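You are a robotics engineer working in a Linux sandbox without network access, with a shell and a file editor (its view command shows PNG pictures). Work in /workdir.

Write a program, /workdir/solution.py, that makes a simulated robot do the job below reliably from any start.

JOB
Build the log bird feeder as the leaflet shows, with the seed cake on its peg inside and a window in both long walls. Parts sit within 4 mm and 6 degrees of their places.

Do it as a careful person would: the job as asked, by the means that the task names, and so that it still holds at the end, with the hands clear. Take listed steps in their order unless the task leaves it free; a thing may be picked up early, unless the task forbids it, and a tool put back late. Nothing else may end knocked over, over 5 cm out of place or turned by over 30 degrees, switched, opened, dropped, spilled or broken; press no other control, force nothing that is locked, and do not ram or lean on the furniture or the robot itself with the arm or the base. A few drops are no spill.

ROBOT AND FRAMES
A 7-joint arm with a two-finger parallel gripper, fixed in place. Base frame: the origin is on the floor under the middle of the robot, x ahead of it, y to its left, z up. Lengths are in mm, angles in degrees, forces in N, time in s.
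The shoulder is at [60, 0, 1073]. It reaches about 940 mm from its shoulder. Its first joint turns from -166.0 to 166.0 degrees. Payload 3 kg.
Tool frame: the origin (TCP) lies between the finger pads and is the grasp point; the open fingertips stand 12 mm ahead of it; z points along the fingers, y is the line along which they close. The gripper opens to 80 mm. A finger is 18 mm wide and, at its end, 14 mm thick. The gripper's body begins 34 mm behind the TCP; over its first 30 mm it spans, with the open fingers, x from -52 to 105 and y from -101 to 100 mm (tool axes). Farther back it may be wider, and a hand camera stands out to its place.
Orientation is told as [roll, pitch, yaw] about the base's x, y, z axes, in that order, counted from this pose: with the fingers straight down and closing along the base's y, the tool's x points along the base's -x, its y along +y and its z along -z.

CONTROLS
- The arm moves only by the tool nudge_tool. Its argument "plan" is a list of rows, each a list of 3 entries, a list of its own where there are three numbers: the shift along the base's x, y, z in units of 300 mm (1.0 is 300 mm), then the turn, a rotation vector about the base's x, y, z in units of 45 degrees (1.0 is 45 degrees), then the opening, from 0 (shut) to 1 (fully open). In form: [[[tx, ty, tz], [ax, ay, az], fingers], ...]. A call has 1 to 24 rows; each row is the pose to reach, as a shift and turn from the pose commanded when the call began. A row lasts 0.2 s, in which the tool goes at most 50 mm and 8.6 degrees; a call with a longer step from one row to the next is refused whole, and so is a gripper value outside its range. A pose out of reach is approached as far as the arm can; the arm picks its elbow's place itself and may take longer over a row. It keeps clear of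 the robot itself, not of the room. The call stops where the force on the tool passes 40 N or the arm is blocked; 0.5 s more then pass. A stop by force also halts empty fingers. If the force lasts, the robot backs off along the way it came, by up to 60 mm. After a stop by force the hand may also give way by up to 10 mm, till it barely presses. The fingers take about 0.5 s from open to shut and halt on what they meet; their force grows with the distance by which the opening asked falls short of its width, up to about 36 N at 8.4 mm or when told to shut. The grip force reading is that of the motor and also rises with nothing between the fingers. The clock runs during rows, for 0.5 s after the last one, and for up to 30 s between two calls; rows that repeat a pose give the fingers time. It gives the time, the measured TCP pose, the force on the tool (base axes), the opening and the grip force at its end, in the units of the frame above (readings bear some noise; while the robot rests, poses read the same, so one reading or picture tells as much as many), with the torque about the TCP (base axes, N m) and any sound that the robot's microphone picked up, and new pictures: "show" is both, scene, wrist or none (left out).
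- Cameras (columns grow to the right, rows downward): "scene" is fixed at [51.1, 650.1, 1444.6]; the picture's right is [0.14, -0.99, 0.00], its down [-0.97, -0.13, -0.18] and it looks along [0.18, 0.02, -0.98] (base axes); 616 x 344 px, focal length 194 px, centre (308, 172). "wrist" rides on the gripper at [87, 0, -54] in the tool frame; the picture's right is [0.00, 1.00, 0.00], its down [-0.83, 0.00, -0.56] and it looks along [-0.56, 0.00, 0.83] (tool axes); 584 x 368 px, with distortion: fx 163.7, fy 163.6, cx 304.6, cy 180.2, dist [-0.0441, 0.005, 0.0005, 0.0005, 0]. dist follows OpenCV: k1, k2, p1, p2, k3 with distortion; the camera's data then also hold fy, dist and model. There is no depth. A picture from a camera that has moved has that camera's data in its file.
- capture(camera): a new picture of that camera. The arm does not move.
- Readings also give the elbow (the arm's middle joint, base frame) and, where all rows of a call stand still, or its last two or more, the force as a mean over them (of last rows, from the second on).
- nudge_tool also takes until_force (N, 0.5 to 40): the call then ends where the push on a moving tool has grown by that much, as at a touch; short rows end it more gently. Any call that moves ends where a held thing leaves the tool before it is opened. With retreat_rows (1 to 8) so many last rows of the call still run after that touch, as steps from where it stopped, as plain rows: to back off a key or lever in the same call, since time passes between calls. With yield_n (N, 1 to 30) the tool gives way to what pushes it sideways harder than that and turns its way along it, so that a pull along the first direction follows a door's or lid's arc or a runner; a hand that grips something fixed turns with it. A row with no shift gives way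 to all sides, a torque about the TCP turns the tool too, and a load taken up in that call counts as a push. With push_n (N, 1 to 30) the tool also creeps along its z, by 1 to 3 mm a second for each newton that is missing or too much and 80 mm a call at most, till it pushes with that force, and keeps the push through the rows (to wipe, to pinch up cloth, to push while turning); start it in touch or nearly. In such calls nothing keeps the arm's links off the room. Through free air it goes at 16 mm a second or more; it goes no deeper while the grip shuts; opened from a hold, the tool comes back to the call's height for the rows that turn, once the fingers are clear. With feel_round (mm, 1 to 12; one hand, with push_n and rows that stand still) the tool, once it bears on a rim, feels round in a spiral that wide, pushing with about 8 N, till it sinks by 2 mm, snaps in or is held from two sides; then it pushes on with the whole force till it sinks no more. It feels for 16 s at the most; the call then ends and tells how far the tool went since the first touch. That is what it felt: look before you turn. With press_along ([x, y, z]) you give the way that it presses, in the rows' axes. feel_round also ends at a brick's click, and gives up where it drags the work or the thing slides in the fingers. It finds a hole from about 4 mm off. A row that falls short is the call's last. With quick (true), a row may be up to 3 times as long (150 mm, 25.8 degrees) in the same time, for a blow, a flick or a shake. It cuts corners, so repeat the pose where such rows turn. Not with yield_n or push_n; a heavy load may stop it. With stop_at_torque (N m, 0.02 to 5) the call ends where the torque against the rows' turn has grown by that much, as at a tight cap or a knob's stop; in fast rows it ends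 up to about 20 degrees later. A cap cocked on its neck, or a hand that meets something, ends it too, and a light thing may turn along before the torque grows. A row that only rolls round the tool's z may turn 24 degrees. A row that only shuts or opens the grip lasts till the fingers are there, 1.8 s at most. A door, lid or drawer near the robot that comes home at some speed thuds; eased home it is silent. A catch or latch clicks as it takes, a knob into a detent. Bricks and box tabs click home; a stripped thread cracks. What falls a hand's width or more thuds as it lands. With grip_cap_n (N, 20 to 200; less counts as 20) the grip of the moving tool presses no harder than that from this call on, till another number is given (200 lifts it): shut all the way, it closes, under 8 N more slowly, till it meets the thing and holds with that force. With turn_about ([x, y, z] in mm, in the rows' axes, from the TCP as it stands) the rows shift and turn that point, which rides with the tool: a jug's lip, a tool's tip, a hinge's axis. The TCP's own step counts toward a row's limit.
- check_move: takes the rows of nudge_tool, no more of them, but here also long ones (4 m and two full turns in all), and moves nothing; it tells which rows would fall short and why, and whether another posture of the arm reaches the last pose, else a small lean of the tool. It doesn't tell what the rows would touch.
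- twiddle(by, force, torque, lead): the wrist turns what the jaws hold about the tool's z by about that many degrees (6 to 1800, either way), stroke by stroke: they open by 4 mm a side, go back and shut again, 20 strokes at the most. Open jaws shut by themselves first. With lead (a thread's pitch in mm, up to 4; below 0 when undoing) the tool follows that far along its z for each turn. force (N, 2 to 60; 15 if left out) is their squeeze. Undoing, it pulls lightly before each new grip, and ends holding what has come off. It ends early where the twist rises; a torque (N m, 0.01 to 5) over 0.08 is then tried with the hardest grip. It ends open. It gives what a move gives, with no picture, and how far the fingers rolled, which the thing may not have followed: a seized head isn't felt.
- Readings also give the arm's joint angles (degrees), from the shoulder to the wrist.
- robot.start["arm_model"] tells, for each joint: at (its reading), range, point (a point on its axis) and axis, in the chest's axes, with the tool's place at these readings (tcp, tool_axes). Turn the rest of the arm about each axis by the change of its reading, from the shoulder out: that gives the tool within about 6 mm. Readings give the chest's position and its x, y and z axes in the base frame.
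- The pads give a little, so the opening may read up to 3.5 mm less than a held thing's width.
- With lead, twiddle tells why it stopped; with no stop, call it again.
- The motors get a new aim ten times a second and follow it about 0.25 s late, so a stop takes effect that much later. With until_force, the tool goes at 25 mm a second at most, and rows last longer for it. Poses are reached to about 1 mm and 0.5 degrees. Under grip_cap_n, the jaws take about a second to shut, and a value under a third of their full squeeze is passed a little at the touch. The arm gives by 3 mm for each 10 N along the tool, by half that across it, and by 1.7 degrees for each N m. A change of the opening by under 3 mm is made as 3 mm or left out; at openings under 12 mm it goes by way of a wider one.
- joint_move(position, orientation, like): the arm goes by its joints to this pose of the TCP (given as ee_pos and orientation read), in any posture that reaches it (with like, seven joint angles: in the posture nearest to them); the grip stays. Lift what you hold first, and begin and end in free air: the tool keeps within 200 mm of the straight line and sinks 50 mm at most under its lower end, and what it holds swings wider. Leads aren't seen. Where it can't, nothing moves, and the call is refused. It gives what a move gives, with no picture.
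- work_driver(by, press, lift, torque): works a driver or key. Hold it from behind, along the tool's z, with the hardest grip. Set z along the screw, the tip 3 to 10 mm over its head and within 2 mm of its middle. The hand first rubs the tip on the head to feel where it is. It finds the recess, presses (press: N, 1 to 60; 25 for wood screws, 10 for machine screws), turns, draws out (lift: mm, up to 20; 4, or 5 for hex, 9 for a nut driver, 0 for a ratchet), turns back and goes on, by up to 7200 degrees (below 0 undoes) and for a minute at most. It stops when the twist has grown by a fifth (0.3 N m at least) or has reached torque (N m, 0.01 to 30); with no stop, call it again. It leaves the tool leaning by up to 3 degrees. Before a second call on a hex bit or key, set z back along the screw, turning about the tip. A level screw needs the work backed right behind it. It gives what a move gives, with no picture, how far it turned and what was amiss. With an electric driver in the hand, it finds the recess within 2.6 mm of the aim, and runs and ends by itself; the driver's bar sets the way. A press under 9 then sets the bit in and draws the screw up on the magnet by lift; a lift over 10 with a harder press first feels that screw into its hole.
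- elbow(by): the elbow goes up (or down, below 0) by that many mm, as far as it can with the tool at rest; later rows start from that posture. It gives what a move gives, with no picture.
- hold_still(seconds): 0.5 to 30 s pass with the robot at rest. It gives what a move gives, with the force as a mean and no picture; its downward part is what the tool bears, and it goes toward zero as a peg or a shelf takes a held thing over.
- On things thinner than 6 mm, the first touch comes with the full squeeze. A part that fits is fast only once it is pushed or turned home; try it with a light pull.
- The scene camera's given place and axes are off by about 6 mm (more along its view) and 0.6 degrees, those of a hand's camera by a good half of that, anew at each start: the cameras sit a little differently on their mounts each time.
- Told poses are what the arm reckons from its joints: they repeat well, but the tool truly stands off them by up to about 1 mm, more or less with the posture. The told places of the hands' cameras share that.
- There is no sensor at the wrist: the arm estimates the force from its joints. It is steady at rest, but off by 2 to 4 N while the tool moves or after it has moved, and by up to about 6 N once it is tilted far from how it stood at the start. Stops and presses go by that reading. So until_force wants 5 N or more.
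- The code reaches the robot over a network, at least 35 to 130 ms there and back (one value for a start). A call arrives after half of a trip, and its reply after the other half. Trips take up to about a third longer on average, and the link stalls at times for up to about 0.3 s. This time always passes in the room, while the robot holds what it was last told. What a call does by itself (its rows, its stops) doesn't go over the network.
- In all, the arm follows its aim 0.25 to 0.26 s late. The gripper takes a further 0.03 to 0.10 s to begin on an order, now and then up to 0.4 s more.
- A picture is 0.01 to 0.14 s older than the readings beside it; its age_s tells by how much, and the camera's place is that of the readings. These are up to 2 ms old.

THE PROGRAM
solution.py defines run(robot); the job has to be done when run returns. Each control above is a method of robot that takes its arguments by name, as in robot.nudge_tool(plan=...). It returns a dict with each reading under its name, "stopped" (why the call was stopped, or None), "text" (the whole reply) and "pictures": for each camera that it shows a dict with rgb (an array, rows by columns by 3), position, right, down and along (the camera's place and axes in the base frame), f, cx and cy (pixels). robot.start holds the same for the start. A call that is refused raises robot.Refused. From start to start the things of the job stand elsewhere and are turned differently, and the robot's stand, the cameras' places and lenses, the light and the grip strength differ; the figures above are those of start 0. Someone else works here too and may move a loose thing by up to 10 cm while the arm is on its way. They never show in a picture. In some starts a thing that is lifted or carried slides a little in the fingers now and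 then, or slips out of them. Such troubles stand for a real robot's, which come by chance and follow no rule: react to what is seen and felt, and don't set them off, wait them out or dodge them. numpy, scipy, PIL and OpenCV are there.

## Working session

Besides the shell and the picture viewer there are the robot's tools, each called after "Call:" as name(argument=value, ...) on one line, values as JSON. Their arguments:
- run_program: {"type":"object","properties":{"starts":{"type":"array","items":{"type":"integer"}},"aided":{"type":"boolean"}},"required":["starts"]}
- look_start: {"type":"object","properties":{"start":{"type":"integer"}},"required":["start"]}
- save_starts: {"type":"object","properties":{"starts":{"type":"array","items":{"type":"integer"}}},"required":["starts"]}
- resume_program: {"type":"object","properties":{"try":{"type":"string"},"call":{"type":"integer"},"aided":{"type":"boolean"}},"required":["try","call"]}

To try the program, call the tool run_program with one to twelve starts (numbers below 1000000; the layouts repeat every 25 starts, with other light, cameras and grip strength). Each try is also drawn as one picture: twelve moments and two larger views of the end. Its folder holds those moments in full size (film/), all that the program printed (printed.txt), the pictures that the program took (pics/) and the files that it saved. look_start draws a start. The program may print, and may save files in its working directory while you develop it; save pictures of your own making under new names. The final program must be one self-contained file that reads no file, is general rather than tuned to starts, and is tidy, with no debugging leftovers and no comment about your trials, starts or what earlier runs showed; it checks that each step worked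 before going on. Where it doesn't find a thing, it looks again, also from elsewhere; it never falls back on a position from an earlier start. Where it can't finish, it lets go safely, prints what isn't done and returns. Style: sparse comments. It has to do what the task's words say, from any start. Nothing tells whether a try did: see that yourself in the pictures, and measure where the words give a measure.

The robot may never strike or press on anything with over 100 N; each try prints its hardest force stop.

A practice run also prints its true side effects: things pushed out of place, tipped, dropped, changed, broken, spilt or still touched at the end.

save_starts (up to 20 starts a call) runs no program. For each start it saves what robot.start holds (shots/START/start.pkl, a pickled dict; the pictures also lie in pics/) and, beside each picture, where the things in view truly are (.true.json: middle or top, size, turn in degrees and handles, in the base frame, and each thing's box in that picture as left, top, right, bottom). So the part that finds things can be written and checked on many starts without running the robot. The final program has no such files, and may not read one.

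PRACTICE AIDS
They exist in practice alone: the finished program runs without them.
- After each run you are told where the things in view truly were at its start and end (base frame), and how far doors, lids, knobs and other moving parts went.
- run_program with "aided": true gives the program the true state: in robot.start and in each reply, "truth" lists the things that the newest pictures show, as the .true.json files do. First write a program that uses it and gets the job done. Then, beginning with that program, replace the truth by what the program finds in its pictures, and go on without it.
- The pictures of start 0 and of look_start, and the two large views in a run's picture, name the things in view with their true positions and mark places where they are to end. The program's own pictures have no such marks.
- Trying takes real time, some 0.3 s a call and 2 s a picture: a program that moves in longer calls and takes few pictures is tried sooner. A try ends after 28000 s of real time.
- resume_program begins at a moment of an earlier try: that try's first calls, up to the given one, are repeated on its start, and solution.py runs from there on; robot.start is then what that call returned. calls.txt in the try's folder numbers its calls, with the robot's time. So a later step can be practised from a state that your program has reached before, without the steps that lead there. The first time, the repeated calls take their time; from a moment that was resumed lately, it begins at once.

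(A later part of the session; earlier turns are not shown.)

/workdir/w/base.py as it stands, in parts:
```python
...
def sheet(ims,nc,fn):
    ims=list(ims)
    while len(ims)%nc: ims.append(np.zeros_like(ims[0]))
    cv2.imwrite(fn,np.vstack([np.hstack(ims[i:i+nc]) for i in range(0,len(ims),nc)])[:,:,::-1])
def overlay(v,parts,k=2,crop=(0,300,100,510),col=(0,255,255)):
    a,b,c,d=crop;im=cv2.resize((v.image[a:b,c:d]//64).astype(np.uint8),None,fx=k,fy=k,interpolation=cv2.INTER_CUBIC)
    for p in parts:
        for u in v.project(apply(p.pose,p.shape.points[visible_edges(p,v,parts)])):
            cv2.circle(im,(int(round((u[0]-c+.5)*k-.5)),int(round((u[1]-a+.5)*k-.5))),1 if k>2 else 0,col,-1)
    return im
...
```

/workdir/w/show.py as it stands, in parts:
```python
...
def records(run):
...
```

```bash
cd /workdir; cat src/d_arm.py; cat w/hooks.py; cat w/dev.py; cat w/show.py; cat w/sum.sh
```

```text
# ---------------------------------------------------------------- the arm

OVERVIEW = SHOULDER[2] - 8


def polar(pose):
    roll, pitch, _ = Rotation.from_matrix((pose @ DOWN)[:3, :3]).as_euler("xyz", degrees=True)
    offset = pose[:3, 3] - SHOULDER
    return np.array([norm(offset[:2]), heading(offset), pose[2, 3], twist(pose), pitch, roll])


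def from_polar(radius, azimuth, height, yaw=0, pitch=0, roll=0):
    return (shift(*SHOULDER[:2], height) @ turn(Z, azimuth) @ shift(radius)
            @ turn(Z, yaw) @ turn(Y, pitch) @ turn(X, roll) @ DOWN)


def arc(start, goal, pull=0):
    """Poses a row apart on a way round the shoulder, pulled towards it in the middle; a tilted hand is set upright to swing round."""
    a, b = polar(start), polar(goal)
    swung = abs(b[3] - a[3]) > 40 and max(norm(a[4:]), norm(b[4:])) > 25

    def pose(t):
        radius, azimuth, height, yaw, pitch, roll = a + (b - a) * t
        if swung:
            yaw = np.interp(t, (0.15, 0.85), (a[3], b[3]))
            pitch, roll = a[4:] * max(1 - 4 * t, 0) + b[4:] * max(4 * t - 3, 0)
        return from_polar(max(radius - pull * np.sin(np.pi * t), min(a[0], b[0], 360)), azimuth, height, yaw, pitch, roll)

    def poses(count):
        return np.array([pose(t) for t in np.linspace(0, 1, count + 1)])

    return poses(int(10.5 * max(rows_between(*pair) for pair in itertools.pairwise(poses(10)))) + 1)


def rows_between(start, goal, pace=45):
    step, rotvec = gap(start, goal)
    return max(norm(step) / pace, norm(rotvec) / 8)


def upright_posture(pose):
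    """Roughly the joint angles that reach the pose with the elbow on top."""
    radius, azimuth, height, yaw = polar(pose)[:4]
    wrist = np.array([radius - 88, height + 207 - SHOULDER[2]])
    lean, bend = 75.4 - heading(wrist) - corner(UPPER_ARM, norm(wrist), FOREARM), 206.8 - corner(UPPER_ARM, FOREARM, norm(wrist))
    return [float(a) for a in (azimuth, lean, 0, bend, 0, 180 - lean - bend, -yaw)]


class Arm:
    """Keeps track of the commanded pose; poses are those that the hand camera's place implies."""

    def __init__(self, robot):
        self.robot, self.mount, self.offset, self.opening = robot, np.eye(4), np.zeros(3), 80.0
        self.read(robot.start)
        self.aim = self.pose.copy()

    def read(self, reply):
        roll, pitch, yaw = reply["orientation"]
        self.pose = shift(*self.offset + reply["ee_pos"]) @ turn(Z, yaw) @ turn(Y, pitch) @ turn(X, roll) @ DOWN
        self.width, self.squeeze = reply["width"], reply["finger_force"]
        self.stopped, self.joints = reply["stopped"], reply["joint angles"]

    def run(self, poses, **options):
        """One call through these poses; False if it was stopped or fell short."""
        plan = [[(step / 300).tolist(), (rotvec / 45).tolist(), self.opening / 80]
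                for step, rotvec in (gap(self.aim, pose) for pose in poses)]
        self.read(self.robot.nudge_tool(plan=plan, **options))
        line, swing = gap(self.aim, poses[-1])
        miss, tilt = gap(poses[-1], self.pose)
        arrived = not self.stopped and norm(miss) < 5 and norm(tilt) < 3
        if self.stopped and "until_force" in options and norm(line) > 0.5:
            share = np.clip(1 + miss @ line / (line @ line), 0, 1)
            self.aim = moved(self.aim, share * line, share * swing)
        else:
            self.aim = poses[-1] if arrived else self.pose.copy()
        return arrived

    def move(self, *goals, pace=45.0, **options):
        poses = []
        for start, goal in zip((self.aim,) + goals, goals):
            step, rotvec = gap(start, goal)
            count = int(rows_between(start, goal, pace)) + 1
            poses += [moved(start, step * k / count, rotvec * k / count) for k in range(1, count + 1)]
        return all(self.run(poses[k:k + 24], **options) for k in range(0, len(poses), 24))

    def rise(self, height, **options):
        return self.move(moved(self.aim, height * Z), **options)

    def straighten(self):
        """Brings the elbow back on top, high over the table; a wrist that has flipped over is first bent outward."""
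        radius, azimuth, _, yaw = polar(self.aim)[:4]
        flipped = abs(self.joints[4]) > 100 and self.joints[5] < 0
        self.move(moved(self.aim, (OVERVIEW - self.aim[2, 3]) * Z, -50 * flipped * turn(Z, azimuth)[:3, 1]))
        goal = from_polar(np.clip(radius, 400, 750), azimuth, OVERVIEW, np.clip(yaw, -90, 180))
        angles = Rotation.from_matrix((goal @ DOWN)[:3, :3]).as_euler("xyz", degrees=True)
        with contextlib.suppress(self.robot.Refused):
            self.read(self.robot.joint_move(position=(goal[:3, 3] - self.offset).tolist(), orientation=angles.tolist(),
                                            like=upright_posture(goal)))
            self.aim = self.pose.copy()

    def grip(self, opening):
        self.opening = min(opening, 80.0)
        if not self.run([self.aim] * 3):
            self.run([self.aim] * 2)

    def look(self):
        view = View(self.robot.capture(camera="wrist")["pictures"]["wrist"], self.pose, self.width, self.mount)
        change = view.tool[:3, 3] - self.pose[:3, 3]
        self.offset, self.aim, self.pose = self.offset + change, moved(self.aim, change), view.tool
        return view
_wrap(Builder, "do_step", lambda b, k: _checkpoint(b, k))
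_wrap(Builder, "survey", None, lambda b, c, r: L("survey z %.2f" % b.scene.table, V6(np.eye(4), b.arm.mount), "floor", b.scene.floor.middle, "%.1f" % heading(b.scene.floor.pose[:, 0]), " ".join("%s:%.0f" % (p.kind[:7], 100 * p.score) for p in b.scene.loose)))
_wrap(Builder, "pick", lambda b, g: L("pick", g.part.kind, g.part.middle.round(), "c%.1f" % g.cost, GD(g.tool), "open %.0f" % g.opening), lambda b, c, r, g: r or L("  PICK FAILED", b.arm.width))
_wrap(Builder, "still_there", lambda b, p, v: p.pose, lambda b, c, r, p, v: (L("  there", r, p.kind, "%.2f" % p.score, V6(c, p.pose)), _rec("there", b, v, p)))
_wrap(Builder, "track_held", lambda b, v: b.held, lambda b, c, r, v: (L("  held %.2f" % b.carried.score, V6(c, b.held), "w", b.arm.width), _rec("held", b, v, b.carried)))
_fh = fit_house
def fit_house(*a): r = _fh(*a); _S.hs = getattr(_S, "hs", []) + [round(r[0], 2)]; return r
_wrap(Builder, "track_house", lambda b, v: (setattr(_S, "hs", []), b.scene.floor.pose)[1], lambda b, c, r, v: L("  house", r, _S.hs, V6(c, b.scene.floor.pose)))
_wrap(Builder, "slot_pose", None, lambda b, c, r, k, s, v: (L("  slot", V6(b.scene.floor.pose @ s, r)), _rec("slot", b, v, b.carried)))
_wrap(Builder, "check_seat", lambda b, p, v: (_S.__dict__.update(sv=v), p.pose)[1], lambda b, c, r, p, v: (L("  seated" if p in b.scene.house else "  NOT SEATED", "%.2f" % p.score, V6(b.scene.floor.pose @ p.slot, p.pose)), _rec("seated", b, v, p)))
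_wrap(Builder, "set_aside", lambda b, k: L("  SET ASIDE"))
def _miss(b): return [(k[0], b.lacking(k)) for k in FAMILIES if b.lacking(k)]
_wrap(Builder, "search", lambda b, a: (L("  SEARCH", _miss(b), a), list(b.scene.loose))[1], lambda b, c, r, a: L("  SEARCHED", [(p.kind, p.middle.round(), round(p.score, 2), p.pose[2, :3], p.propped) for p in b.scene.loose if p not in c], "missing", _miss(b)))
def _spot(b, c, r, views, *a):
    L("   spotted", len(views), a[1:], [(p.kind, p.middle.round(), round(p.score, 2), p.pose[2, :3], p.propped) for p in r])
    b.scene.loose += r
    for v in views[:4]: _rec("spot", b, v, r[0] if r else None)
    b.scene.loose = [p for p in b.scene.loose if p not in r]
    _S.nspot = getattr(_S, "nspot", 0) + 1
    pickle.dump(dict(scene=b.scene, mat=b.mat, views=[(v.n, v.tool, v.w) for v in views], mount=b.arm.mount, args=a), open(f"spot_{_S.nspot}.pkl", "wb"))
_wrap(Builder, "spot_missing", None, _spot)
_wrap(Builder, "find_house", lambda b: b.scene.floor.pose, lambda b, c, r: L("  HOUSE MOVED", V6(c, b.scene.floor.pose)))
_wrap(Builder, "review", None, lambda b, c, r, v, k: r and (L("  GONE", [(p.kind, p.middle) for p in r]), _rec("gone", b, v)))
_wrap(Builder, "back_off", lambda b, p, a: L("  BACK OFF", V6(p, b.arm.pose), b.arm.width))
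def _ins(b, seat, *a): _S.seat = seat; _S.b = b; L("  insert from", V6(seat, b.arm.pose @ b.held))
def _ins2(b, c, r, seat, *a): _S.seat = None; L("  inserted" if r else "  INSERT FAILED")
_wrap(Builder, "insert", _ins, _ins2)
_S.seat = None
def _run2(a, c, r, poses, **k):
    if _S.seat is not None: L("    ", "down" if k else "ring", V6(_S.seat, a.pose @ _S.b.held), _S.last["wrist_force"])
_wrap(Arm, "run", None, _run2)
_wrap(Arm, "grip", None, lambda a, c, r, o, **k: o or L("  grip", a.width, _S.last["finger_force"]))
_wrap(Arm, "straighten", lambda a: _S.last["joint angles"], lambda a, c, r: L("  straighten", c, _S.last["joint angles"]))
_wrap(Builder, "travel", None, lambda b, c, r, g: r or L("  TRAVEL FAILED", polar(g), polar(b.arm.pose), _S.last["joint angles"], [_S.last[k] for k in _S.last if "reach" in k]))
_wrap(Builder, "look_at", None, lambda b, c, r, *a: None)
_wrap(Builder, "track_held", lambda b, v: b.held, lambda b, c, r, v: (abs(V6(c, b.held)).max() > 2.5 or b.carried.score < 0.4) and L("  SLID", b.carried.kind, "%.2f" % b.carried.score, V6(c, b.held)))
_wrap(Builder, "inspect", lambda b: _checkpoint(b, 10))
_wrap(Builder, "push", lambda b, g: (L("  DRAG", g.part.kind, g.part.middle, g.slide, GD(g.part.pose @ g.tool)), g.part.pose)[1], lambda b, c, r, g: L("  DRAGGED", gap(c, g.part.pose), g.part in b.scene.loose))


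# ======== development harness (not part of the final program)
import sys, types, pickle, time, glob, os, traceback
np.set_printoptions(precision=2, suppress=True, linewidth=220)
_m = types.ModuleType("sol"); _m.__dict__.update(globals()); sys.modules["sol"] = _m
for _c in list(globals().values()):
    if isinstance(_c, type) and _c.__module__ == __name__: _c.__module__ = "sol"
_log = open("log.txt", "w"); _S = types.SimpleNamespace(calls=0, pics=0, t=0, b=None, rec=[], t0=time.time(), tag="", replies=[])
OPT = dict(w.split("=") for w in open("/workdir/dev.txt").read().split()); START = os.getcwd().split("start")[-1]
def L(*a): print("%4d %4.0f %4.0f" % (_S.calls, _S.t, time.time() - _S.t0), *a, file=_log, flush=True)
def V6(a, b): d = inv(a) @ b; return np.concatenate(gap(np.eye(4), d))
def GD(t):
    r = Rotation.from_matrix((t @ DOWN)[:3, :3]).as_euler("xyz", degrees=True)
    return "at %s dir %s close %s" % (t[:3, 3].round(), t[:3, 2], t[:3, 1])
def strip(o): return {**o, "pictures": {c: {**p, "rgb": None} for c, p in o.get("pictures", {}).items()}}
class Proxy:
    def __init__(s, r): s.r = r; s.start = r.start; s.Refused = r.Refused
    def __getattr__(s, n):
        f = getattr(s.r, n)
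        def g(**k):
            o = f(**k); _S.calls += 1; _S.t = o.get("t", _S.t)
            if n == "capture": _S.pics += 1
            if o.get("stopped") and "as much as was asked" not in o["stopped"]: L("STOP", o["stopped"], o["ee_pos"], o["wrist_force"], o["width"])
            for key in o:
                if "sound" in key or "hear" in key: L("SOUND", o[key])
            if n != "capture": _S.last = o
            _S.replies.append((n, k, strip(o)))
            return o
        return g
def _wrap(cls, name, before=None, after=None):
    f = getattr(cls, name)
    def g(s, *a, **k):
        c = before(s, *a, **k) if before else None
        r = f(s, *a, **k)
        if after: after(s, c, r, *a, **k)
        return r
    setattr(cls, name, g)
def _rec(tag, b, view, part=None):
    _S.rec.append(dict(tag=tag, pic=view.n, tool=view.tool, width=view.w, mount=view.mount.copy(), mat=b.mat, table=b.scene.table,
                       parts=[(p.kind, p.pose.copy(), "me" if p is part else "house" if p in b.scene.house else "loose") for p in b.scene.others(None)]))
def _look(s, c, v): v.n, v.w = _S.pics, s.width
_wrap(Arm, "look", None, _look)
def _checkpoint(b, step):
    st = dict(scene=b.scene, mat=b.mat, arm={k: v for k, v in b.arm.__dict__.items() if k != "robot"}, step=step, calls=_S.calls, t=_S.t)
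    pickle.dump(st, open(f"cp_{step}.pkl", "wb")); pickle.dump(_S.rec, open("rec.pkl", "wb")); L("=== STEP", step, STEPS[step][0] if step < len(STEPS) else "end")
exec(open("/workdir/w/hooks.py").read())
_run = run
def run(robot):
    robot = Proxy(robot); _S.t = robot.start["t"]
    try:
        if robot.start["t"] > 1:
            folder, step = open("/workdir/resume.txt").read().split()
            st = pickle.load(open(f"/workdir/runs/{folder}/cp_{step}.pkl", "rb"))
            def survey(b):
                b.scene, b.mat = st["scene"], st["mat"]; b.arm.__dict__.update(st["arm"]); _S.calls = st["calls"]
            Builder.survey = survey
            do = Builder.do_step
            Builder.do_step = lambda b, k: None if k < st["step"] else do(b, k)
        elif "skip" in OPT:
            st = pickle.load(open(sorted(f for r in OPT["skip"].split(",") for f in glob.glob(f"/workdir/runs/{r}_start{START}/cp_0.pkl"))[-1], "rb"))
            def survey(b):
                b.scene, b.mat, b.arm.mount = st["scene"], st["mat"], st["arm"]["mount"]
                b.swing(450, heading(b.scene.floor.middle - SHOULDER)); b.arm.straighten(); b.arm.look()
            Builder.survey = survey
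        Part.propped = Part.doubtful = False
        if "until" in OPT:
            do2 = Builder.do_step
            Builder.do_step = lambda b, k: None if k > int(OPT["until"]) else do2(b, k)
        if "exp" in OPT: exec(open("/workdir/w/" + OPT["exp"]).read(), globals())
        _run(robot)
    except Exception:
        L(traceback.format_exc()); raise
    finally:
        pickle.dump((strip(robot.start), _S.replies), open("replies.pkl", "wb")); pickle.dump(_S.rec, open("rec.pkl", "wb")); L("END pics", _S.pics)
        print("real %.0f s, %d pictures" % (time.time() - _S.t0, _S.pics))
"""show.py RUN i j ... : overlays of recorded fits (no indices: list them)"""
from base import *
import sys
def records(run):
    folder=glob.glob(f'/workdir/runs/{run}*')[0]
    rec=pickle.load(open(folder+'/rec.pkl','rb')); start,replies=pickle.load(open(folder+'/replies.pkl','rb'))
    caps=[o['pictures']['wrist'] for n,k,o in replies if n=='capture']
    pics=sorted(glob.glob(folder+'/pics/*_wrist.png'),key=lambda f:int(os.path.basename(f).split('_')[0]))[-len(caps):]
    def get(i):
        r=rec[i]; p=dict(caps[r['pic']-1]); p['rgb']=cv2.imread(pics[r['pic']-1])[:,:,::-1].copy()
        return r,View(p,r['tool'],r['width'],r['mount']),[Part(k,q) for k,q,_ in r['parts']]
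    return rec,get
if __name__=='__main__':
    rec,get=records(sys.argv[1])
    if len(sys.argv)==2: print(' | '.join('%d %s %s'%(i,r['tag'],''.join(k[:7] for k,_,w in r['parts'] if w=='me')) for i,r in enumerate(rec)))
    else:
        K=float(os.environ.get('K',2)); crop=tuple(map(int,os.environ.get('C','20,300,140,470').split(','))); ims=[]
        for i in map(int,sys.argv[2:]):
            r,v,P=get(i); ims.append(overlay(v,P if not os.environ.get('RAW') else [],K,crop))
        sheet(ims,min(len(ims),int(os.environ.get('N',2))),'/workdir/w/a.png')
#!/bin/bash
# sum.sh RUN: the notable lines of each try
for d in /workdir/runs/$1_*; do echo "## $(basename $d) $(grep '=== STEP' $d/log.txt | tail -1 | cut -c1-40) rings $(grep -c ' ring ' $d/log.txt) | $(tail -1 $d/log.txt)"; grep -E 'STOP|FAILED|NOT SEATED|ASIDE|SEARCH|GONE|BACK OFF|SOUND|False|Error|SLID|DRAG|ROLL|CHECK|MOVED' $d/log.txt | grep -vE 'SLID cake|left the tool.* 4[5-8]\.[0-9]$' | sed 's/; the commanded pose is now the measured one//' | cut -c1-${W:-190} | head -${H:-14}; done
```

```bash
cd /workdir/w; cat t12.py; OMP_NUM_THREADS=1 python t12.py 037 041 2>&1 | tail -40; cat base.py; cat st.py
```

```text
import glob,re,numpy as np,collections,sys
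np.set_printoptions(precision=1,suppress=True,linewidth=220)
R=collections.defaultdict(list)
for f in sorted(g for r in sys.argv[1:] for g in glob.glob(f'/workdir/runs/{r}_*/log.txt')):
    for l in open(f):
        m=re.search(r'pick (.*?) \[',l)
        if m: kind=m.group(1); tot=np.zeros(6); lv=[]
        m=re.search(r'held ([\d.]+) \[(.*?)\]',l)
        if m: tot=tot+np.array(m.group(2).split(),float)
        if 'insert from' in l: lv=[]
        m=re.search(r'(down|ring) \[(.*?)\]',l)
        if m: lv.append(float(m.group(2).split()[2]))
        if 'inserted' in l: R[kind].append((lv[-1],tot[0],tot[2],tot[4],lv[-1]-tot[2]))
for k,v in R.items():
    v=np.array(v); print(k,len(v))
    for i,n in enumerate(['level','dx','dz','dpitch','level-dz']): print('    %-9s'%n,np.percentile(v[:,i],[0,5,25,50,75,95,100]))
    dx        [-1.7 -0.6 -0.3 -0.1  0.   0.4  1.3]
    dz        [-4.7 -1.5  0.3  0.6  0.8  1.1  2.1]
    dpitch    [-3.1 -0.3 -0.   0.   0.1  0.2  4.9]
    level-dz  [-1.4 -1.  -0.6 -0.2  0.   2.3  5.7]
notch-up log 47
    level     [-0.3 -0.2 -0.   0.2  0.3  0.7  1.1]
    dx        [-2.1 -1.1 -0.4 -0.1  0.1  0.4  0.7]
    dz        [-3.9 -1.1  0.   0.4  0.8  1.   1.9]
    dpitch    [-0.9 -0.2  0.   0.1  0.2  2.4  5.6]
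    level-dz  [-1.8 -1.1 -0.6 -0.3  0.2  1.4  3.7]
notch-down log 46
    level     [-0.4 -0.3 -0.   0.2  0.5  0.9  1.2]
    dx        [-1.4 -0.8 -0.3 -0.2  0.1  0.3  1.8]
    dz        [-5.1 -0.7  0.1  0.3  0.7  1.1  2.5]
    dpitch    [-6.8 -1.2 -0.2 -0.   0.1  1.5  3. ]
    level-dz  [-1.3 -0.7 -0.5 -0.2  0.1  1.1  5.8]
perch 23
    level     [0.3 0.6 0.8 0.9 1.1 1.4 1.6]
    dx        [-1.2 -0.8 -0.4 -0.1  0.2  0.3  0.5]
    dz        [-4.  -1.5 -0.2  0.4  0.5  0.9  1.2]
    dpitch    [-0.5 -0.1 -0.   0.1  0.2  0.5  1.6]
    level-dz  [-0.3  0.1  0.3  0.6  1.   3.   4.3]
gable 45
    level     [-1.9 -1.4 -0.8 -0.4  0.1  0.9  1.1]
    dx        [-1.  -0.8 -0.4 -0.1  0.   0.2  0.3]
    dz        [-1.8 -1.6 -1.2 -0.6  0.   0.6  0.9]
    dpitch    [-1.1 -0.2  0.1  0.8  1.2  1.4  1.5]
    level-dz  [-1.3 -1.1 -0.3 -0.   0.6  1.4  2.8]
ridge 24
    level     [-0.6  0.   0.6  0.8  1.   1.2  1.5]
    dx        [-1.  -0.8 -0.5 -0.2  0.3  0.6  0.6]
    dz        [-19.1  -1.7  -0.2   0.3   0.8   1.2   2.1]
    dpitch    [-1.  -0.7 -0.3 -0.1  0.3  0.9  1.5]
    level-dz  [-1.1 -0.5 -0.   0.2  0.9  2.8 20.6]
roof half 42
    level     [-1.  -0.7 -0.3  0.   0.3  0.5  0.8]
    dx        [-0.7 -0.5 -0.2  0.1  0.3  0.7  0.8]
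    dz        [-5.  -2.3  0.1  0.4  0.6  0.9  1. ]
    dpitch    [-0.4 -0.2 -0.1 -0.   0.   0.3  0.4]
    level-dz  [-1.4 -1.2 -0.8 -0.3  0.2  1.7  5.8]
import json,time,glob,pickle,os
exec(''.join(open(f).read() for f in sorted(glob.glob('/workdir/src/[a-y]_*.py'))))
np.set_printoptions(precision=2,suppress=True,linewidth=200)
def tool(r): return shift(*r['ee_pos'])@turn(Z,r['orientation'][2])@turn(Y,r['orientation'][1])@turn(X,r['orientation'][0])@turn(Y,180)
def truth(s):
    th={}
    for c in ['scene','wrist']:
        f=f'/workdir/shots/{s}/pics/000_{c}.true.json'
        if os.path.exists(f):
            for t in json.load(open(f))['things']: th[(t['name'],tuple(t['centre']))]=t
    out=[]
    for t in th.values():
        k={'feeder floor':'floor','seed cake':'cake'}.get(t['name'],t['name']);P=shift(*t['centre'][:2],740)@turn(Z,t['yaw'])
        if k=='floor':P=P@shift(0,15,0)
        if k=='roof half':P=P@turn(Z,-90)
        if k=='window log':k='notch-down log' if t['tilt']>90 else 'notch-up log'
        out.append(Part(k,P))
    return out
def load(s): return pickle.load(open(glob.glob(f'/workdir/runs/00[89]_start{s}/shots.pkl')[0],'rb'))
def sheet(ims,nc,fn):
    ims=list(ims)
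    while len(ims)%nc: ims.append(np.zeros_like(ims[0]))
    cv2.imwrite(fn,np.vstack([np.hstack(ims[i:i+nc]) for i in range(0,len(ims),nc)])[:,:,::-1])
def overlay(v,parts,k=2,crop=(0,300,100,510),col=(0,255,255)):
    a,b,c,d=crop;im=cv2.resize((v.image[a:b,c:d]//64).astype(np.uint8),None,fx=k,fy=k,interpolation=cv2.INTER_CUBIC)
    for p in parts:
        for u in v.project(apply(p.pose,p.shape.points[visible_edges(p,v,parts)])):
            cv2.circle(im,(int(round((u[0]-c+.5)*k-.5)),int(round((u[1]-a+.5)*k-.5))),1 if k>2 else 0,col,-1)
    return im
def detected(s):
    D,z,mat,M=pickle.load(open(f'/workdir/w/det{s}.pkl','rb'));P=[]
    for k,p,sc in D:
        if k=='window log':
            k='notch-up log'
            if p[2,2]<0:k='notch-down log';p=p@shift(0,0,24)@turn(X,180)
        q=Part(k,p);q.score=sc;P.append(q)
    out=[]
    for ks,n in [(['floor'],1),(['roof half'],2),(['cake'],1),(['ridge'],1),(['perch'],1),(['notch-up log','notch-down log','gable'],6),(['short log'],6)]:
        out+=[p for p in P if p.kind in ks][:n]
    return out,z,mat,M
from show import *
import types
_m=types.ModuleType('sol'); _m.__dict__.update(globals()); sys.modules['sol']=_m
def scene_at(run,i,step):
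    folder=glob.glob(f'/workdir/runs/{run}*')[0]; rec=pickle.load(open(folder+'/rec.pkl','rb')); r=rec[i]
    sc=pickle.load(open(f'{folder}/cp_{step}.pkl','rb'))['scene']; old=sc.house
    sc.house=[Part(k,q) for k,q,w in r['parts'] if w=='house']; sc.loose=[Part(k,q) for k,q,w in r['parts'] if w!='house']
    for p,o in zip(sc.house,old): p.step,p.slot=o.step,o.slot
    for p in sc.house+sc.loose: p.pose[:3,:3]=Rotation.from_matrix(p.pose[:3,:3]).as_matrix()
    me=[p for p,(k,q,w) in zip(sc.loose,[x for x in r['parts'] if x[2]!='house']) if w=='me']
    return sc,(me or [None])[0],r
def GD(t): return "at %s dir %s close %s" % (t[:3, 3].round(), t[:3, 2], t[:3, 1])
```

```bash
cd /workdir; cat src/a_shapes.py
```

```text
"""Builds the log bird feeder in the leaflet's order, guided by the hand camera. Units: mm, degrees, N."""
import contextlib
import copy
import functools
import itertools
from collections import Counter, namedtuple

import cv2
import numpy as np
from numpy.linalg import inv
from scipy.optimize import least_squares
from scipy.spatial.transform import Rotation

X, Y, Z = np.eye(3)


# ---------------------------------------------------------------- poses

def shift(x=0.0, y=0.0, z=0.0):
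    pose = np.eye(4)
    pose[:3, 3] = x, y, z
    return pose


def turn(axis, angle=1.0):
    pose = np.eye(4)
    pose[:3, :3] = Rotation.from_rotvec(np.asarray(axis, float) * angle, degrees=True).as_matrix()
    return pose


def apply(pose, points):
    return np.asarray(points, float) @ pose[:3, :3].T + pose[:3, 3]


def gap(start, goal):
    """Shift and rotation vector from one pose to another, in base axes."""
    rotvec = Rotation.from_matrix(goal[:3, :3] @ start[:3, :3].T).as_rotvec(degrees=True)
    return goal[:3, 3] - start[:3, 3], rotvec


def moved(pose, step, rotvec=(0, 0, 0)):
    out = pose.copy()
    out[:3, :3] = turn(rotvec)[:3, :3] @ pose[:3, :3]
    out[:3, 3] += step
    return out


def norm(v):
    return np.linalg.norm(v, axis=-1)


def wrap(angle, period=360):
    return (angle + period / 2) % period - period / 2


def heading(v):
    return np.degrees(np.arctan2(v[1], v[0]))


def corner(a, b, opposite):
    """The angle between two sides of a triangle."""
    return np.degrees(np.arccos(np.clip((a * a + b * b - opposite ** 2) / (2 * a * b), -1, 1)))


# ---------------------------------------------------------------- solids, as lists of bounding planes

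def plane(normal, point):
    normal = np.array(normal, float) / norm(normal)
    return [*normal, normal @ point]


def box(xs, ys, zs):
    return [side for axis, span in zip((X, Y, Z), (xs, ys, zs))
            for side in ([*-axis, -min(span)], [*axis, max(span)])]


def cone(x, y, zs, radius, top=None, sides=18, squash=1.0):
    lean, scale = 0 if top is None else (radius - top) / (zs[1] - zs[0]), np.array([1, squash, 1])
    ring = [np.array([np.cos(a), np.sin(a), 0]) for a in np.arange(sides) * 2 * np.pi / sides]
    return [[0, 0, -1, -zs[0]], [0, 0, 1, zs[1]]] + [plane(d / scale + lean * Z, d * scale * radius + (x, y, zs[0])) for d in ring]


def log_solids(length, notch, window=0, y=0.0, z=12.0, sides=(1, -1)):
    """An octagonal log with its axis at (y, z); `window` is the side that is cut out, 1 for the top."""
    half, ys = length / 2, (y - 9, y + 9)
    bevels = [plane((0, a, b), (0, y + 4.5 * a, z + 12 * b)) for a in (1, -1) for b in (1, -1)]
    ramp = lambda d: [plane((-d * 13.4, 0, 7.2 * window), (d * 27, 0, z - 1.4 * window))]
    core = (z - 6 * window, z - 1.4 * window) if window else (z - 6 if -1 in sides else z - 1, z + 6)
    solids = [box((-half, half), ys, core)]
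    for s in sides:
        zs = (z + 6 * s, z + 12 * s)
        solids += [box((d * (notch + 9.5), d * half), ys, zs) + bevels for d in (1, -1)]
        if s == window:
            solids += [box((0, d * (notch - 9.5)), ys, zs) + bevels + ramp(d) for d in (1, -1)]
            solids += [box((0, d * half), ys, (z - 1.4 * s, z + 6 * s)) + ramp(d) for d in (1, -1)]
        else:
            solids.append(box((9.5 - notch, notch - 9.5), ys, zs) + bevels)
    return solids


def feet(half, notch, width, depth):
    spans = ((-half, -notch - 9.8), (9.8 - notch, notch - 9.8), (notch + 9.8, half))
    return [box(xs, (-width, width), (0, depth)) for xs in spans]


class Shape:
    """A union of coloured convex solids, with sample points on its edges and faces."""

    def __init__(self, *groups, rings=(), spacing=3.0):
        self.solids = [np.array(s, float) for _, solids in groups for s in solids]
        hues = [hue for hue, solids in groups for _ in solids]
        edges, faces, corners, skin = [], [], [], []
        for planes, hue in zip(self.solids, hues):
            ends = []
            for i, j, a, b in self.segments(planes):
                ends += [a, b]
                count = max(1, round(norm(b - a) / spacing))
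                along = (b - a) / norm(b - a)
                points = a + np.outer((np.arange(count) + 0.5) / count, b - a)
                edges += [(p, along, planes[i, :3], planes[j, :3]) for p in points[self.creased(points, planes[i, :3], along)]]
            corners += ends
            faces += [(p, side[:3], hue) for side in planes for p in self.face_points(planes, side, np.array(ends), 7, 14)]
            skin += [self.face_points(planes, side, np.array(ends), spacing, 200) for side in planes]
        for centre, radius in rings:
            for a in np.arange(12) * np.pi / 6:
                out = np.array([np.cos(a), np.sin(a), 0])
                edges.append((centre + radius * out, np.cross(Z, out), Z, -out))
        self.points, self.along, self.left, self.right = (np.array(column) for column in zip(*edges))
        self.rounded = (self.left * self.right).sum(1) > 0.92
        self.spots, self.normals, self.hues = (np.array(column) for column in zip(*faces))
        self.corners = np.unique(np.round(corners, 2), axis=0)
        self.skin = np.vstack(skin + [self.points, self.corners]).astype(np.float32)
        self.low, self.high = self.corners.min(0), self.corners.max(0)
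        self.middle = (self.low + self.high) / 2
        self.radius = norm(self.corners - self.middle).max()

    @staticmethod
    def segments(planes):
        for i, j in itertools.combinations(range(len(planes)), 2):
            along = np.cross(planes[i, :3], planes[j, :3])
            if norm(along) < 1e-6:
                continue
            along /= norm(along)
            point = np.linalg.solve([planes[i, :3], planes[j, :3], along], [planes[i, 3], planes[j, 3], 0])
            room, rate = planes[:, 3] - planes[:, :3] @ point, planes[:, :3] @ along
            if (room[abs(rate) < 1e-9] < -1e-6).any():
                continue
            first, last = (room[rate < -1e-9] / rate[rate < -1e-9]).max(), (room[rate > 1e-9] / rate[rate > 1e-9]).min()
            if last - first > 0.4:
                yield i, j, point + first * along, point + last * along

    def creased(self, points, normal, along):
        angles = (np.arange(48) + 0.5) * np.pi / 24
        circle = np.outer(np.cos(angles), normal) + np.outer(np.sin(angles), np.cross(along, normal))
        filled = (self.distance(points[:, None] + 0.15 * circle) < 1e-6).mean(1)
        return (abs(filled - 0.5) > 0.03) & (filled < 0.97)

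    def face_points(self, planes, side, corners, spacing, most):
        corners = corners[abs(corners @ side[:3] - side[3]) < 1e-4]
        if len(corners) < 3:
            return np.zeros((0, 3))
        u = np.cross(side[:3], Y if abs(side[0]) > 0.9 else X)
        axes = np.array([u, np.cross(side[:3], u)]) / norm(u)
        flat = corners @ axes.T
        ticks = [a + (b - a) * (np.arange(n) + 0.5) / n
                 for a, b in zip(flat.min(0), flat.max(0)) for n in [int(np.clip((b - a) / spacing, 1, most))]]
        points = np.array(list(itertools.product(*ticks))) @ axes + side[:3] * side[3]
        points = points[(points @ planes[:, :3].T < planes[:, 3] + 1e-4).all(1)]
        return points[self.distance(points + 0.3 * side[:3]) > 0]

    def distance(self, points):
        """A lower bound of the distance to the shape; below zero inside it."""
        return np.min([(points @ planes[:, :3].T - planes[:, 3]).max(-1) for planes in self.solids], axis=0)

    def hides(self, points, eye):
        hidden = np.zeros(len(points), bool)
        rays = eye - points
        rays[abs(rays) < 1e-9] = 1e-9
        a, b = (self.low - points) / rays, (self.high - points) / rays
        near = np.nonzero(np.maximum(np.minimum(a, b).max(1), 0) <= np.maximum(a, b).min(1) + 1e-6)[0]
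        points, rays = points[near], rays[near] / norm(rays[near])[:, None]
        for planes in self.solids if len(near) else ():
            rate = rays @ planes[:, :3].T
            reach = (planes[:, 3] - 0.03 - points @ planes[:, :3].T) / np.where(abs(rate) < 1e-9, 1e-9, rate)
            enter, leave = np.where(rate < -1e-9, reach, -1e9).max(1), np.where(rate > -1e-9, reach, 1e9).min(1)
            hidden[near] |= (enter < leave) & (leave > 0.4)
        return hidden


# ---------------------------------------------------------------- the kit

PALE, BOARD, RUST, DARK, SEED, RED, GREEN, MAT, PAPER = range(9)
SLOPE = 24.0


def gable_solids():
    solids = feet(82.8, 58, 9, 6)
    for d in (1, -1):
        roof = [plane((d * np.tan(np.radians(SLOPE)), 0, 1), (d * 82.8, 0, 15.6))]
        solids += [box((0, d * 82.8), (-9, 9), (6, 35.6)) + roof, box((d * 7.6, d * 82.8), (-9, 9), (35.6, 60)) + roof]
    return solids


def roof_solids():
    spans = ((-81.8, -48.35), (-39.65, 39.65), (48.35, 81.8))
    return ([box(xs, (-52.8, -20.4), (0, 6.5)) for xs in [(-81.8, 81.8)]] + [box(xs, (-20.4, -8.8), (0, 6.5)) for xs in spans]
            + [box((-81.8, 81.8), (-8.8, 52.8), (0, 6.5))])


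# Each part has x along its length and its origin under its middle; the floor's is under the cake's peg.
SHAPES = {
    "floor": Shape((BOARD, [box((-90, 90), (-105, 75), (0, 14.9))]),
                   (RUST, [s for y in (44, -44) for s in log_solids(166, 58, y=y, z=16, sides=(1,))]),
                   (PALE, [cone(0, 0, (14.9, 34.5), 3.9)] + [cone(x, -88, (14.9, 26.7), 2.9) for x in (40, -40)])),
    "cake": Shape((SEED, [cone(0, 0, (0, 23.5), 24.8, sides=30)]), rings=[(z * Z, 5.3) for z in (0, 23.5)]),
    "pinched cake": Shape((SEED, [cone(0, 0, (0.3, 23.5), 24.8, sides=30, squash=0.955)]), rings=[(z * Z, 5.1) for z in (0, 23.5)]),
    "short log": Shape((PALE, log_solids(138, 44))),
    "notch-up log": Shape((RUST, log_solids(166, 58, window=1))),
    "notch-down log": Shape((RUST, log_solids(166, 58, window=-1))),
    "perch": Shape((GREEN, [s for x in (40, -40) for s in (cone(x, 0, (0, 31.8), 7.9), cone(x, 0, (31.8, 34.9), 7.9, 4.9))]
                    + [box((-40, 40), (-4.8, 4.8), (18.6, 28.6))])),
    "gable": Shape((RUST, gable_solids()), (PALE, [cone(x, 0, (30, 47.6), 3) for x in (45, -45)])),
    "ridge": Shape((RED, feet(85.5, 44, 6.8, 7.6) + [box((-85.5, 85.5), (-6.8, 6.8), (7.6, 39.6))])),
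    "roof half": Shape((DARK, roof_solids()), (PALE, [box((-81.3, 81.3), (11.3, 22.6), (6.5, 19.4))])),
    "leaflet": Shape((PAPER, [box((-210, 210), (0, 300), (5, 265))
                              + [plane((0, d * 3 ** 0.5, 1), (0, 150, 264.8)) for d in (1, -1)]]), spacing=4),
}


def piece(kind):
    """The two kinds of window log are one piece, either way up."""
    return "window log" if kind.startswith("notch") else kind
```

```bash
cd /workdir/runs; awk '/=== STEP 7/,0' 041_start308/log.txt | cut -c1-170 | head -60; echo; awk '/=== STEP 6/,/=== STEP 7/' 041_start302/log.txt | cut -c1-190 | head -40
```

```text
 285  471 1051 === STEP 7 gable
 285  471 1052 pick gable [529. 540. 765.] c0.0 at [ 0.  0. 26.] dir [ 0.  0. -1.] close [0. 1. 0.] open 40
 287  474 1057   there True gable 0.47 [-0.12  0.18  0.   -0.   -0.   -0.13]
 290  479 1062   grip 17.6 25.2
 293  483 1073   held 0.57 [ 0.07 -0.27 -1.61 -0.39  1.32 -0.21] w 17.6
 293  483 1073   house True [0.42] [-0.14 -0.01 -0.3  -0.   -0.   -0.02]
 293  483 1073   slot [ 0.19 -0.12 -0.   -0.    0.   -0.2 ]
 295  485 1076   insert from [-0.91  0.47  8.75  0.02  0.33  0.22]
 296  487 1081      down [-0.23 -0.12  1.15 -0.18 -0.08  0.21] [-1.2, 0.1, 8.4]
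 296  487 1081   inserted
 300  491 1094   house True [0.39] [ 0.31  0.33  0.02 -0.   -0.   -0.01]
 300  491 1095   slot [-0.12  0.07 -0.    0.   -0.   -0.2 ]
 300  491 1095   SEARCH [('notch-up log', 1)] [495.45 394.27 844.14]
 302  495 1102    spotted 1 (260, 0.55, (0,)) []
 308  507 1135    spotted 4 (260, 0.4, (0, 25, 60, 95)) []
 322  538 1209    spotted 7 (2000, 0.15, (0, 25)) [('notch-up log', array([ 913., -395.,  752.]), 0.36, array([0.  , 0.71, 0.71]), False)]
 322  538 1209   SEARCHED [] missing [('notch-up log', 1)]
 322  538 1209   NOT SEATED 0.30 [ 0.03  2.4   2.69 16.69 -1.12  0.03]
 324  571 1224   straighten [61.5, 3.1, 39.0, 116.5, -1.8, 61.4, 1.6] [94.5, 2.3, 5.7, 116.6, -0.3, 61.2, 0.2]
 324  571 1225 pick gable [387. 572. 765.] c0.0 at [ 0.  0. 26.] dir [ 0.  0. -1.] close [0. 1. 0.] open 40
 326  574 1228   there True gable 0.53 [ 0.31 -0.49 -0.   -0.   -0.   -0.32]
 329  579 1230   grip 17.6 24.9
 332  584 1242   held 0.41 [-3.46  0.38 -0.94 -0.01  8.9  -0.59] w 17.6
 332  584 1242   SLID gable 0.41 [-3.46  0.38 -0.94 -0.01  8.9  -0.59]
 332  584 1243   house False [0.05] [ 0. -0. -0. -0. -0. -0.]
 332  584 1243   SET ASIDE
 333  584 1246   held 0.42 [ 0.08  0.16  0.04  0.21 -0.03  0.05] w 17.6
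 335  588 1254   held 0.40 [ 0.2   0.27 -0.02 -0.13 -0.34  0.32] w 17.6
 335  588 1254   SLID gable 0.40 [ 0.2   0.27 -0.02 -0.13 -0.34  0.32]
 340  595 1261   there True gable 0.53 [-0.34 -0.91 -0.    0.    0.   -0.35]
 344  602 1280   HOUSE MOVED [ 52.15  -2.14   0.29  -0.    -0.   -15.4 ]
 344  602 1289 pick gable [461. 645. 765.] c0.0 at [ 0.  0. 26.] dir [ 0.  0. -1.] close [0. 1. 0.] open 40
 346  616 1302   there True gable 0.45 [ 0.17 -0.05  0.    0.    0.   -0.06]
 349  621 1305   grip 17.6 24.5
 353  628 1319   straighten [48.1, 23.7, -12.3, 119.2, 8.8, 37.2, -90.2] [36.0, 7.4, -0.1, 110.0, 0.1, 62.6, -84.2]
 355  630 1324   held 0.51 [ 0.15  0.28 -1.42 -0.33  1.23 -0.2 ] w 17.6
 355  630 1324   house False [0.03] [-0.  0.  0. -0.  0.  0.]
 355  630 1324   SET ASIDE
 356  630 1326   held 0.54 [ 0.15 -0.04 -0.15 -0.06  0.04 -0.02] w 17.6
 358  634 1332   held 0.50 [-0.02 -0.23 -0.06 -0.06  0.03 -0.26] w 17.6
 363  640 1339   there True gable 0.36 [-0.31 -1.35 -0.   -0.    0.    0.04]
 367  646 1354   HOUSE MOVED [ 30.69 -32.46  -0.34  -0.     0.    -8.43]
 367  646 1355 pick gable [497. 609. 765.] c0.0 at [ 0.  0. 26.] dir [ 0.  0. -1.] close [0. 1. 0.] open 40
 369  656 1361   there True gable 0.42 [ 0.03  0.02 -0.   -0.    0.    0.02]
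 372  660 1364   grip 17.6 24.6
 375  665 1373   held 0.45 [-0.07  0.44 -1.4   0.05  1.46  0.17] w 17.6
 375  665 1375   house False [0.11, 0.13] [-0. -0.  0.  0. -0.  0.]
 375  665 1375   SET ASIDE
 376  665 1378   held 0.61 [ 0.39 -0.13  0.02 -0.1  -0.21 -0.09] w 17.6
 378  670 1385   held 0.47 [-0.18 -0.02 -0.15  0.13  0.05 -0.11] w 17.6
 383  676 1392   there True gable 0.33 [-0.65 -0.9  -0.   -0.   -0.   -0.03]
 387  683 1406   HOUSE MOVED [-0.16 -0.11 -0.54  0.    0.    0.66]
 387  683 1406 pick gable [545. 560. 765.] c0.0 at [ 0.  0. 26.] dir [ 0.  0. -1.] close [0. 1. 0.] open 40
 389  692 1413   there True gable 0.41 [ 0.17  0.15 -0.   -0.   -0.   -0.  ]
 392  697 1417   grip 17.6 25.2
 395  701 1425   held 0.49 [-0.27  0.26 -1.38 -0.28  1.29 -0.16] w 17.6
 395  701 1427   house False [0.13, 0.14] [0. 0. 0. 0. 0. 0.]
 395  701 1427   SET ASIDE
 396  701 1430   held 0.41 [-0.14  0.03  0.15  0.02 -0.04  0.01] w 17.6
 398  706 1437   held 0.47 [ 0.05 -0.15 -0.38  0.09  0.1  -0.3 ] w 17.6

 256  436  993 === STEP 6 perch
 256  436  994 pick perch [623.  63. 757.] c6.1 at [-9.  0. 32.] dir [ 0.  0. -1.] close [0. 1. 0.] open 32
 258  442 1001   there True perch 0.62 [-0.07 -0.4   0.    0.   -0.   -0.26]
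 261  446 1007   grip 9.2 39.0
 262  448 1009   SET ASIDE
 263  448 1011   held 0.62 [-0.09  0.43  0.94 -0.19  0.18 -0.49] w 9.2
 265  449 1014   held 0.61 [-0.04 -0.01 -0.06  0.03  0.05  0.03] w 9.2
 270  455 1023   there True perch 0.63 [ 0.28  0.37  0.    0.   -0.   -0.27]
 270  455 1024 pick perch [616.  68. 757.] c6.1 at [-9.  0. 32.] dir [ 0.  0. -1.] close [0. 1. 0.] open 32
 272  457 1026   there True perch 0.63 [ 0.07 -0.07  0.   -0.   -0.   -0.  ]
 275  461 1031   grip 9.2 39.0
 276  462 1033   SET ASIDE
 277  462 1034   held 0.59 [-0.53  0.43  0.28 -0.2   0.3  -0.57] w 9.2
 279  464 1037   held 0.59 [ 0.08  0.02  0.01  0.02 -0.04  0.03] w 9.2
 284  469 1049   there True perch 0.60 [ 0.59 -0.43  0.    0.   -0.   -0.29]
 284  469 1049 pick perch [616.  69. 757.] c6.1 at [-9.  0. 32.] dir [ 0.  0. -1.] close [0. 1. 0.] open 32
 286  471 1052   there True perch 0.66 [-0.35 -0.31  0.    0.   -0.    0.02]
 289  476 1058   grip 9.2 39.1
 290  477 1060   SET ASIDE
 291  477 1061   held 0.59 [-0.72  0.5   0.99 -0.11  0.32 -0.6 ] w 9.2
 293  478 1064   held 0.58 [ 0.05 -0.15 -0.06 -0.07 -0.02 -0.01] w 9.2
 298  484 1075   there True perch 0.65 [ 0.02 -0.5   0.    0.   -0.    0.01]
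 298  484 1075 pick perch [616.  68. 757.] c6.1 at [-9.  0. 32.] dir [ 0.  0. -1.] close [0. 1. 0.] open 32
 300  485 1079   there True perch 0.67 [ 0.28  0.04  0.    0.   -0.    0.06]
 303  490 1084   grip 9.2 38.8
 304  491 1086   SET ASIDE
 305  491 1088   held 0.63 [-0.41  0.33  0.69 -0.18  0.33 -0.58] w 9.2
 307  492 1091   held 0.65 [ 0.05  0.14 -0.02  0.08 -0.02  0.02] w 9.2
 312  498 1103   there True perch 0.60 [-0.3   0.15  0.    0.   -0.    0.04]
 312  498 1104 pick perch [616.  68. 757.] c6.1 at [-9.  0. 32.] dir [ 0.  0. -1.] close [0. 1. 0.] open 32
 314  500 1107   there True perch 0.65 [ 0.07 -0.13  0.    0.   -0.   -0.  ]
 317  505 1113   grip 9.2 39.4
 318  506 1115   SET ASIDE
 319  506 1117   held 0.65 [-0.23  0.38  0.48 -0.16 -0.04 -0.15] w 9.2
 321  507 1121   held 0.63 [-0.24  0.22 -0.25  0.02  0.13  0.06] w 9.2
 326  513 1132   there True perch 0.58 [-0.2  -0.02  0.    0.   -0.   -0.32]
 326  513 1133 pick perch [616.  68. 757.] c6.1 at [-9.  0. 32.] dir [ 0.  0. -1.] close [0. 1. 0.] open 32
 328  515 1136   there True perch 0.63 [ 0.02  0.1   0.    0.   -0.    0.02]
 331  520 1142   grip 9.2 39.2
 332  521 1143   SET ASIDE
```

```bash
cd /workdir/w; OMP_NUM_THREADS=1 python show.py 041_start308 | tr '|' '\n' | sed -n 62,76p | tr '\n' '|'; K=3 C=20,330,200,420 N=2 OMP_NUM_THREADS=1 python show.py 041_start308 66 69
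```

```text
 61 there perch | 62 held perch | 63 slot perch | 64 slot  | 65 seated perch | 66 there gable | 67 held gable | 68 slot gable | 69 slot  | 70 spot  | 71 spot  | 72 spot  | 73 spot  | 74 spot  | 75 spot notch-u |
```

View /workdir/w/a.png

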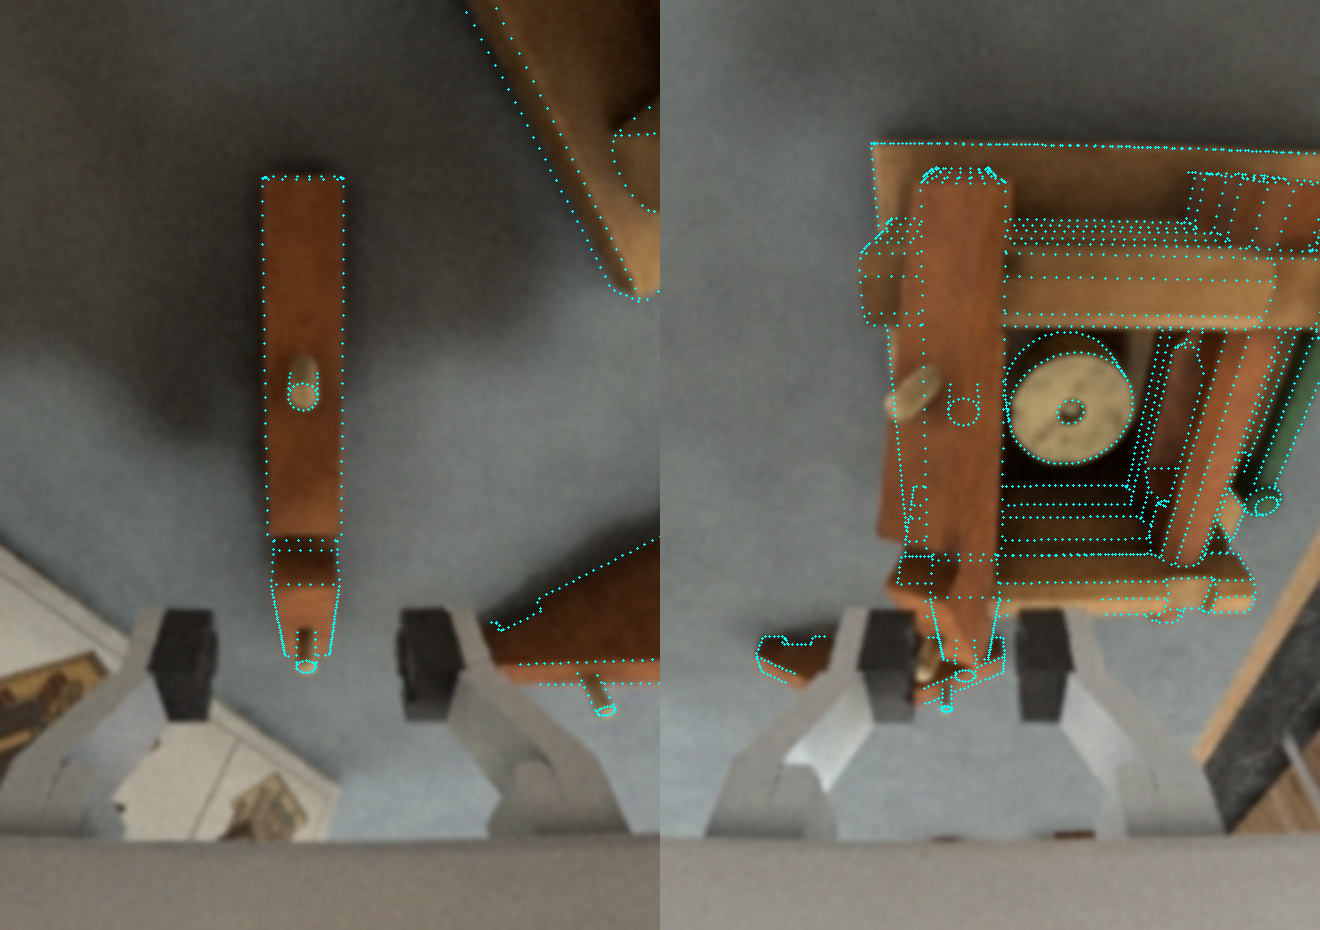

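```bash
cd /workdir/w; cat > t14.py <<'E'
from show import *
ims=[]
for run in sys.argv[1:]:
    rec,get=records(run)
    i=[k for k,r in enumerate(rec) if r['tag']=='held' and any(w=='me' and kd=='gable' for kd,_,w in r['parts'])][0]
    r,v,P=get(i); me=[p for p,(k,q,w) in zip(P,r['parts']) if w=='me']
    ims.append(overlay(v,me,4,(0,260,250,360)))
sheet(ims,len(ims),'a.png')
E
OMP_NUM_THREADS=1 python t14.py 041_start308 041_start302 041_start305; grep -h -A12 'pick gable' ../runs/041_start30[258]/log.txt | grep held | head -8
```

```text
 363  562 1227   held 0.51 [-0.03  0.06  0.49 -0.66 -0.08 -0.15] w 17.5
 378  581 1265   held 0.55 [-0.06  1.04 -1.08  0.55  1.18 -0.13] w 17.6
 304  483 1044   held 0.50 [-0.25  1.27 -0.2   1.33  0.41  0.24] w 17.1
 323  512 1116   held 0.55 [-0.69  0.75 -1.3   0.48  1.54  0.3 ] w 17.5
 293  483 1073   held 0.57 [ 0.07 -0.27 -1.61 -0.39  1.32 -0.21] w 17.6
 332  584 1242   held 0.41 [-3.46  0.38 -0.94 -0.01  8.9  -0.59] w 17.6
 333  584 1246   held 0.42 [ 0.08  0.16  0.04  0.21 -0.03  0.05] w 17.6
 335  588 1254   held 0.40 [ 0.2   0.27 -0.02 -0.13 -0.34  0.32] w 17.6
```

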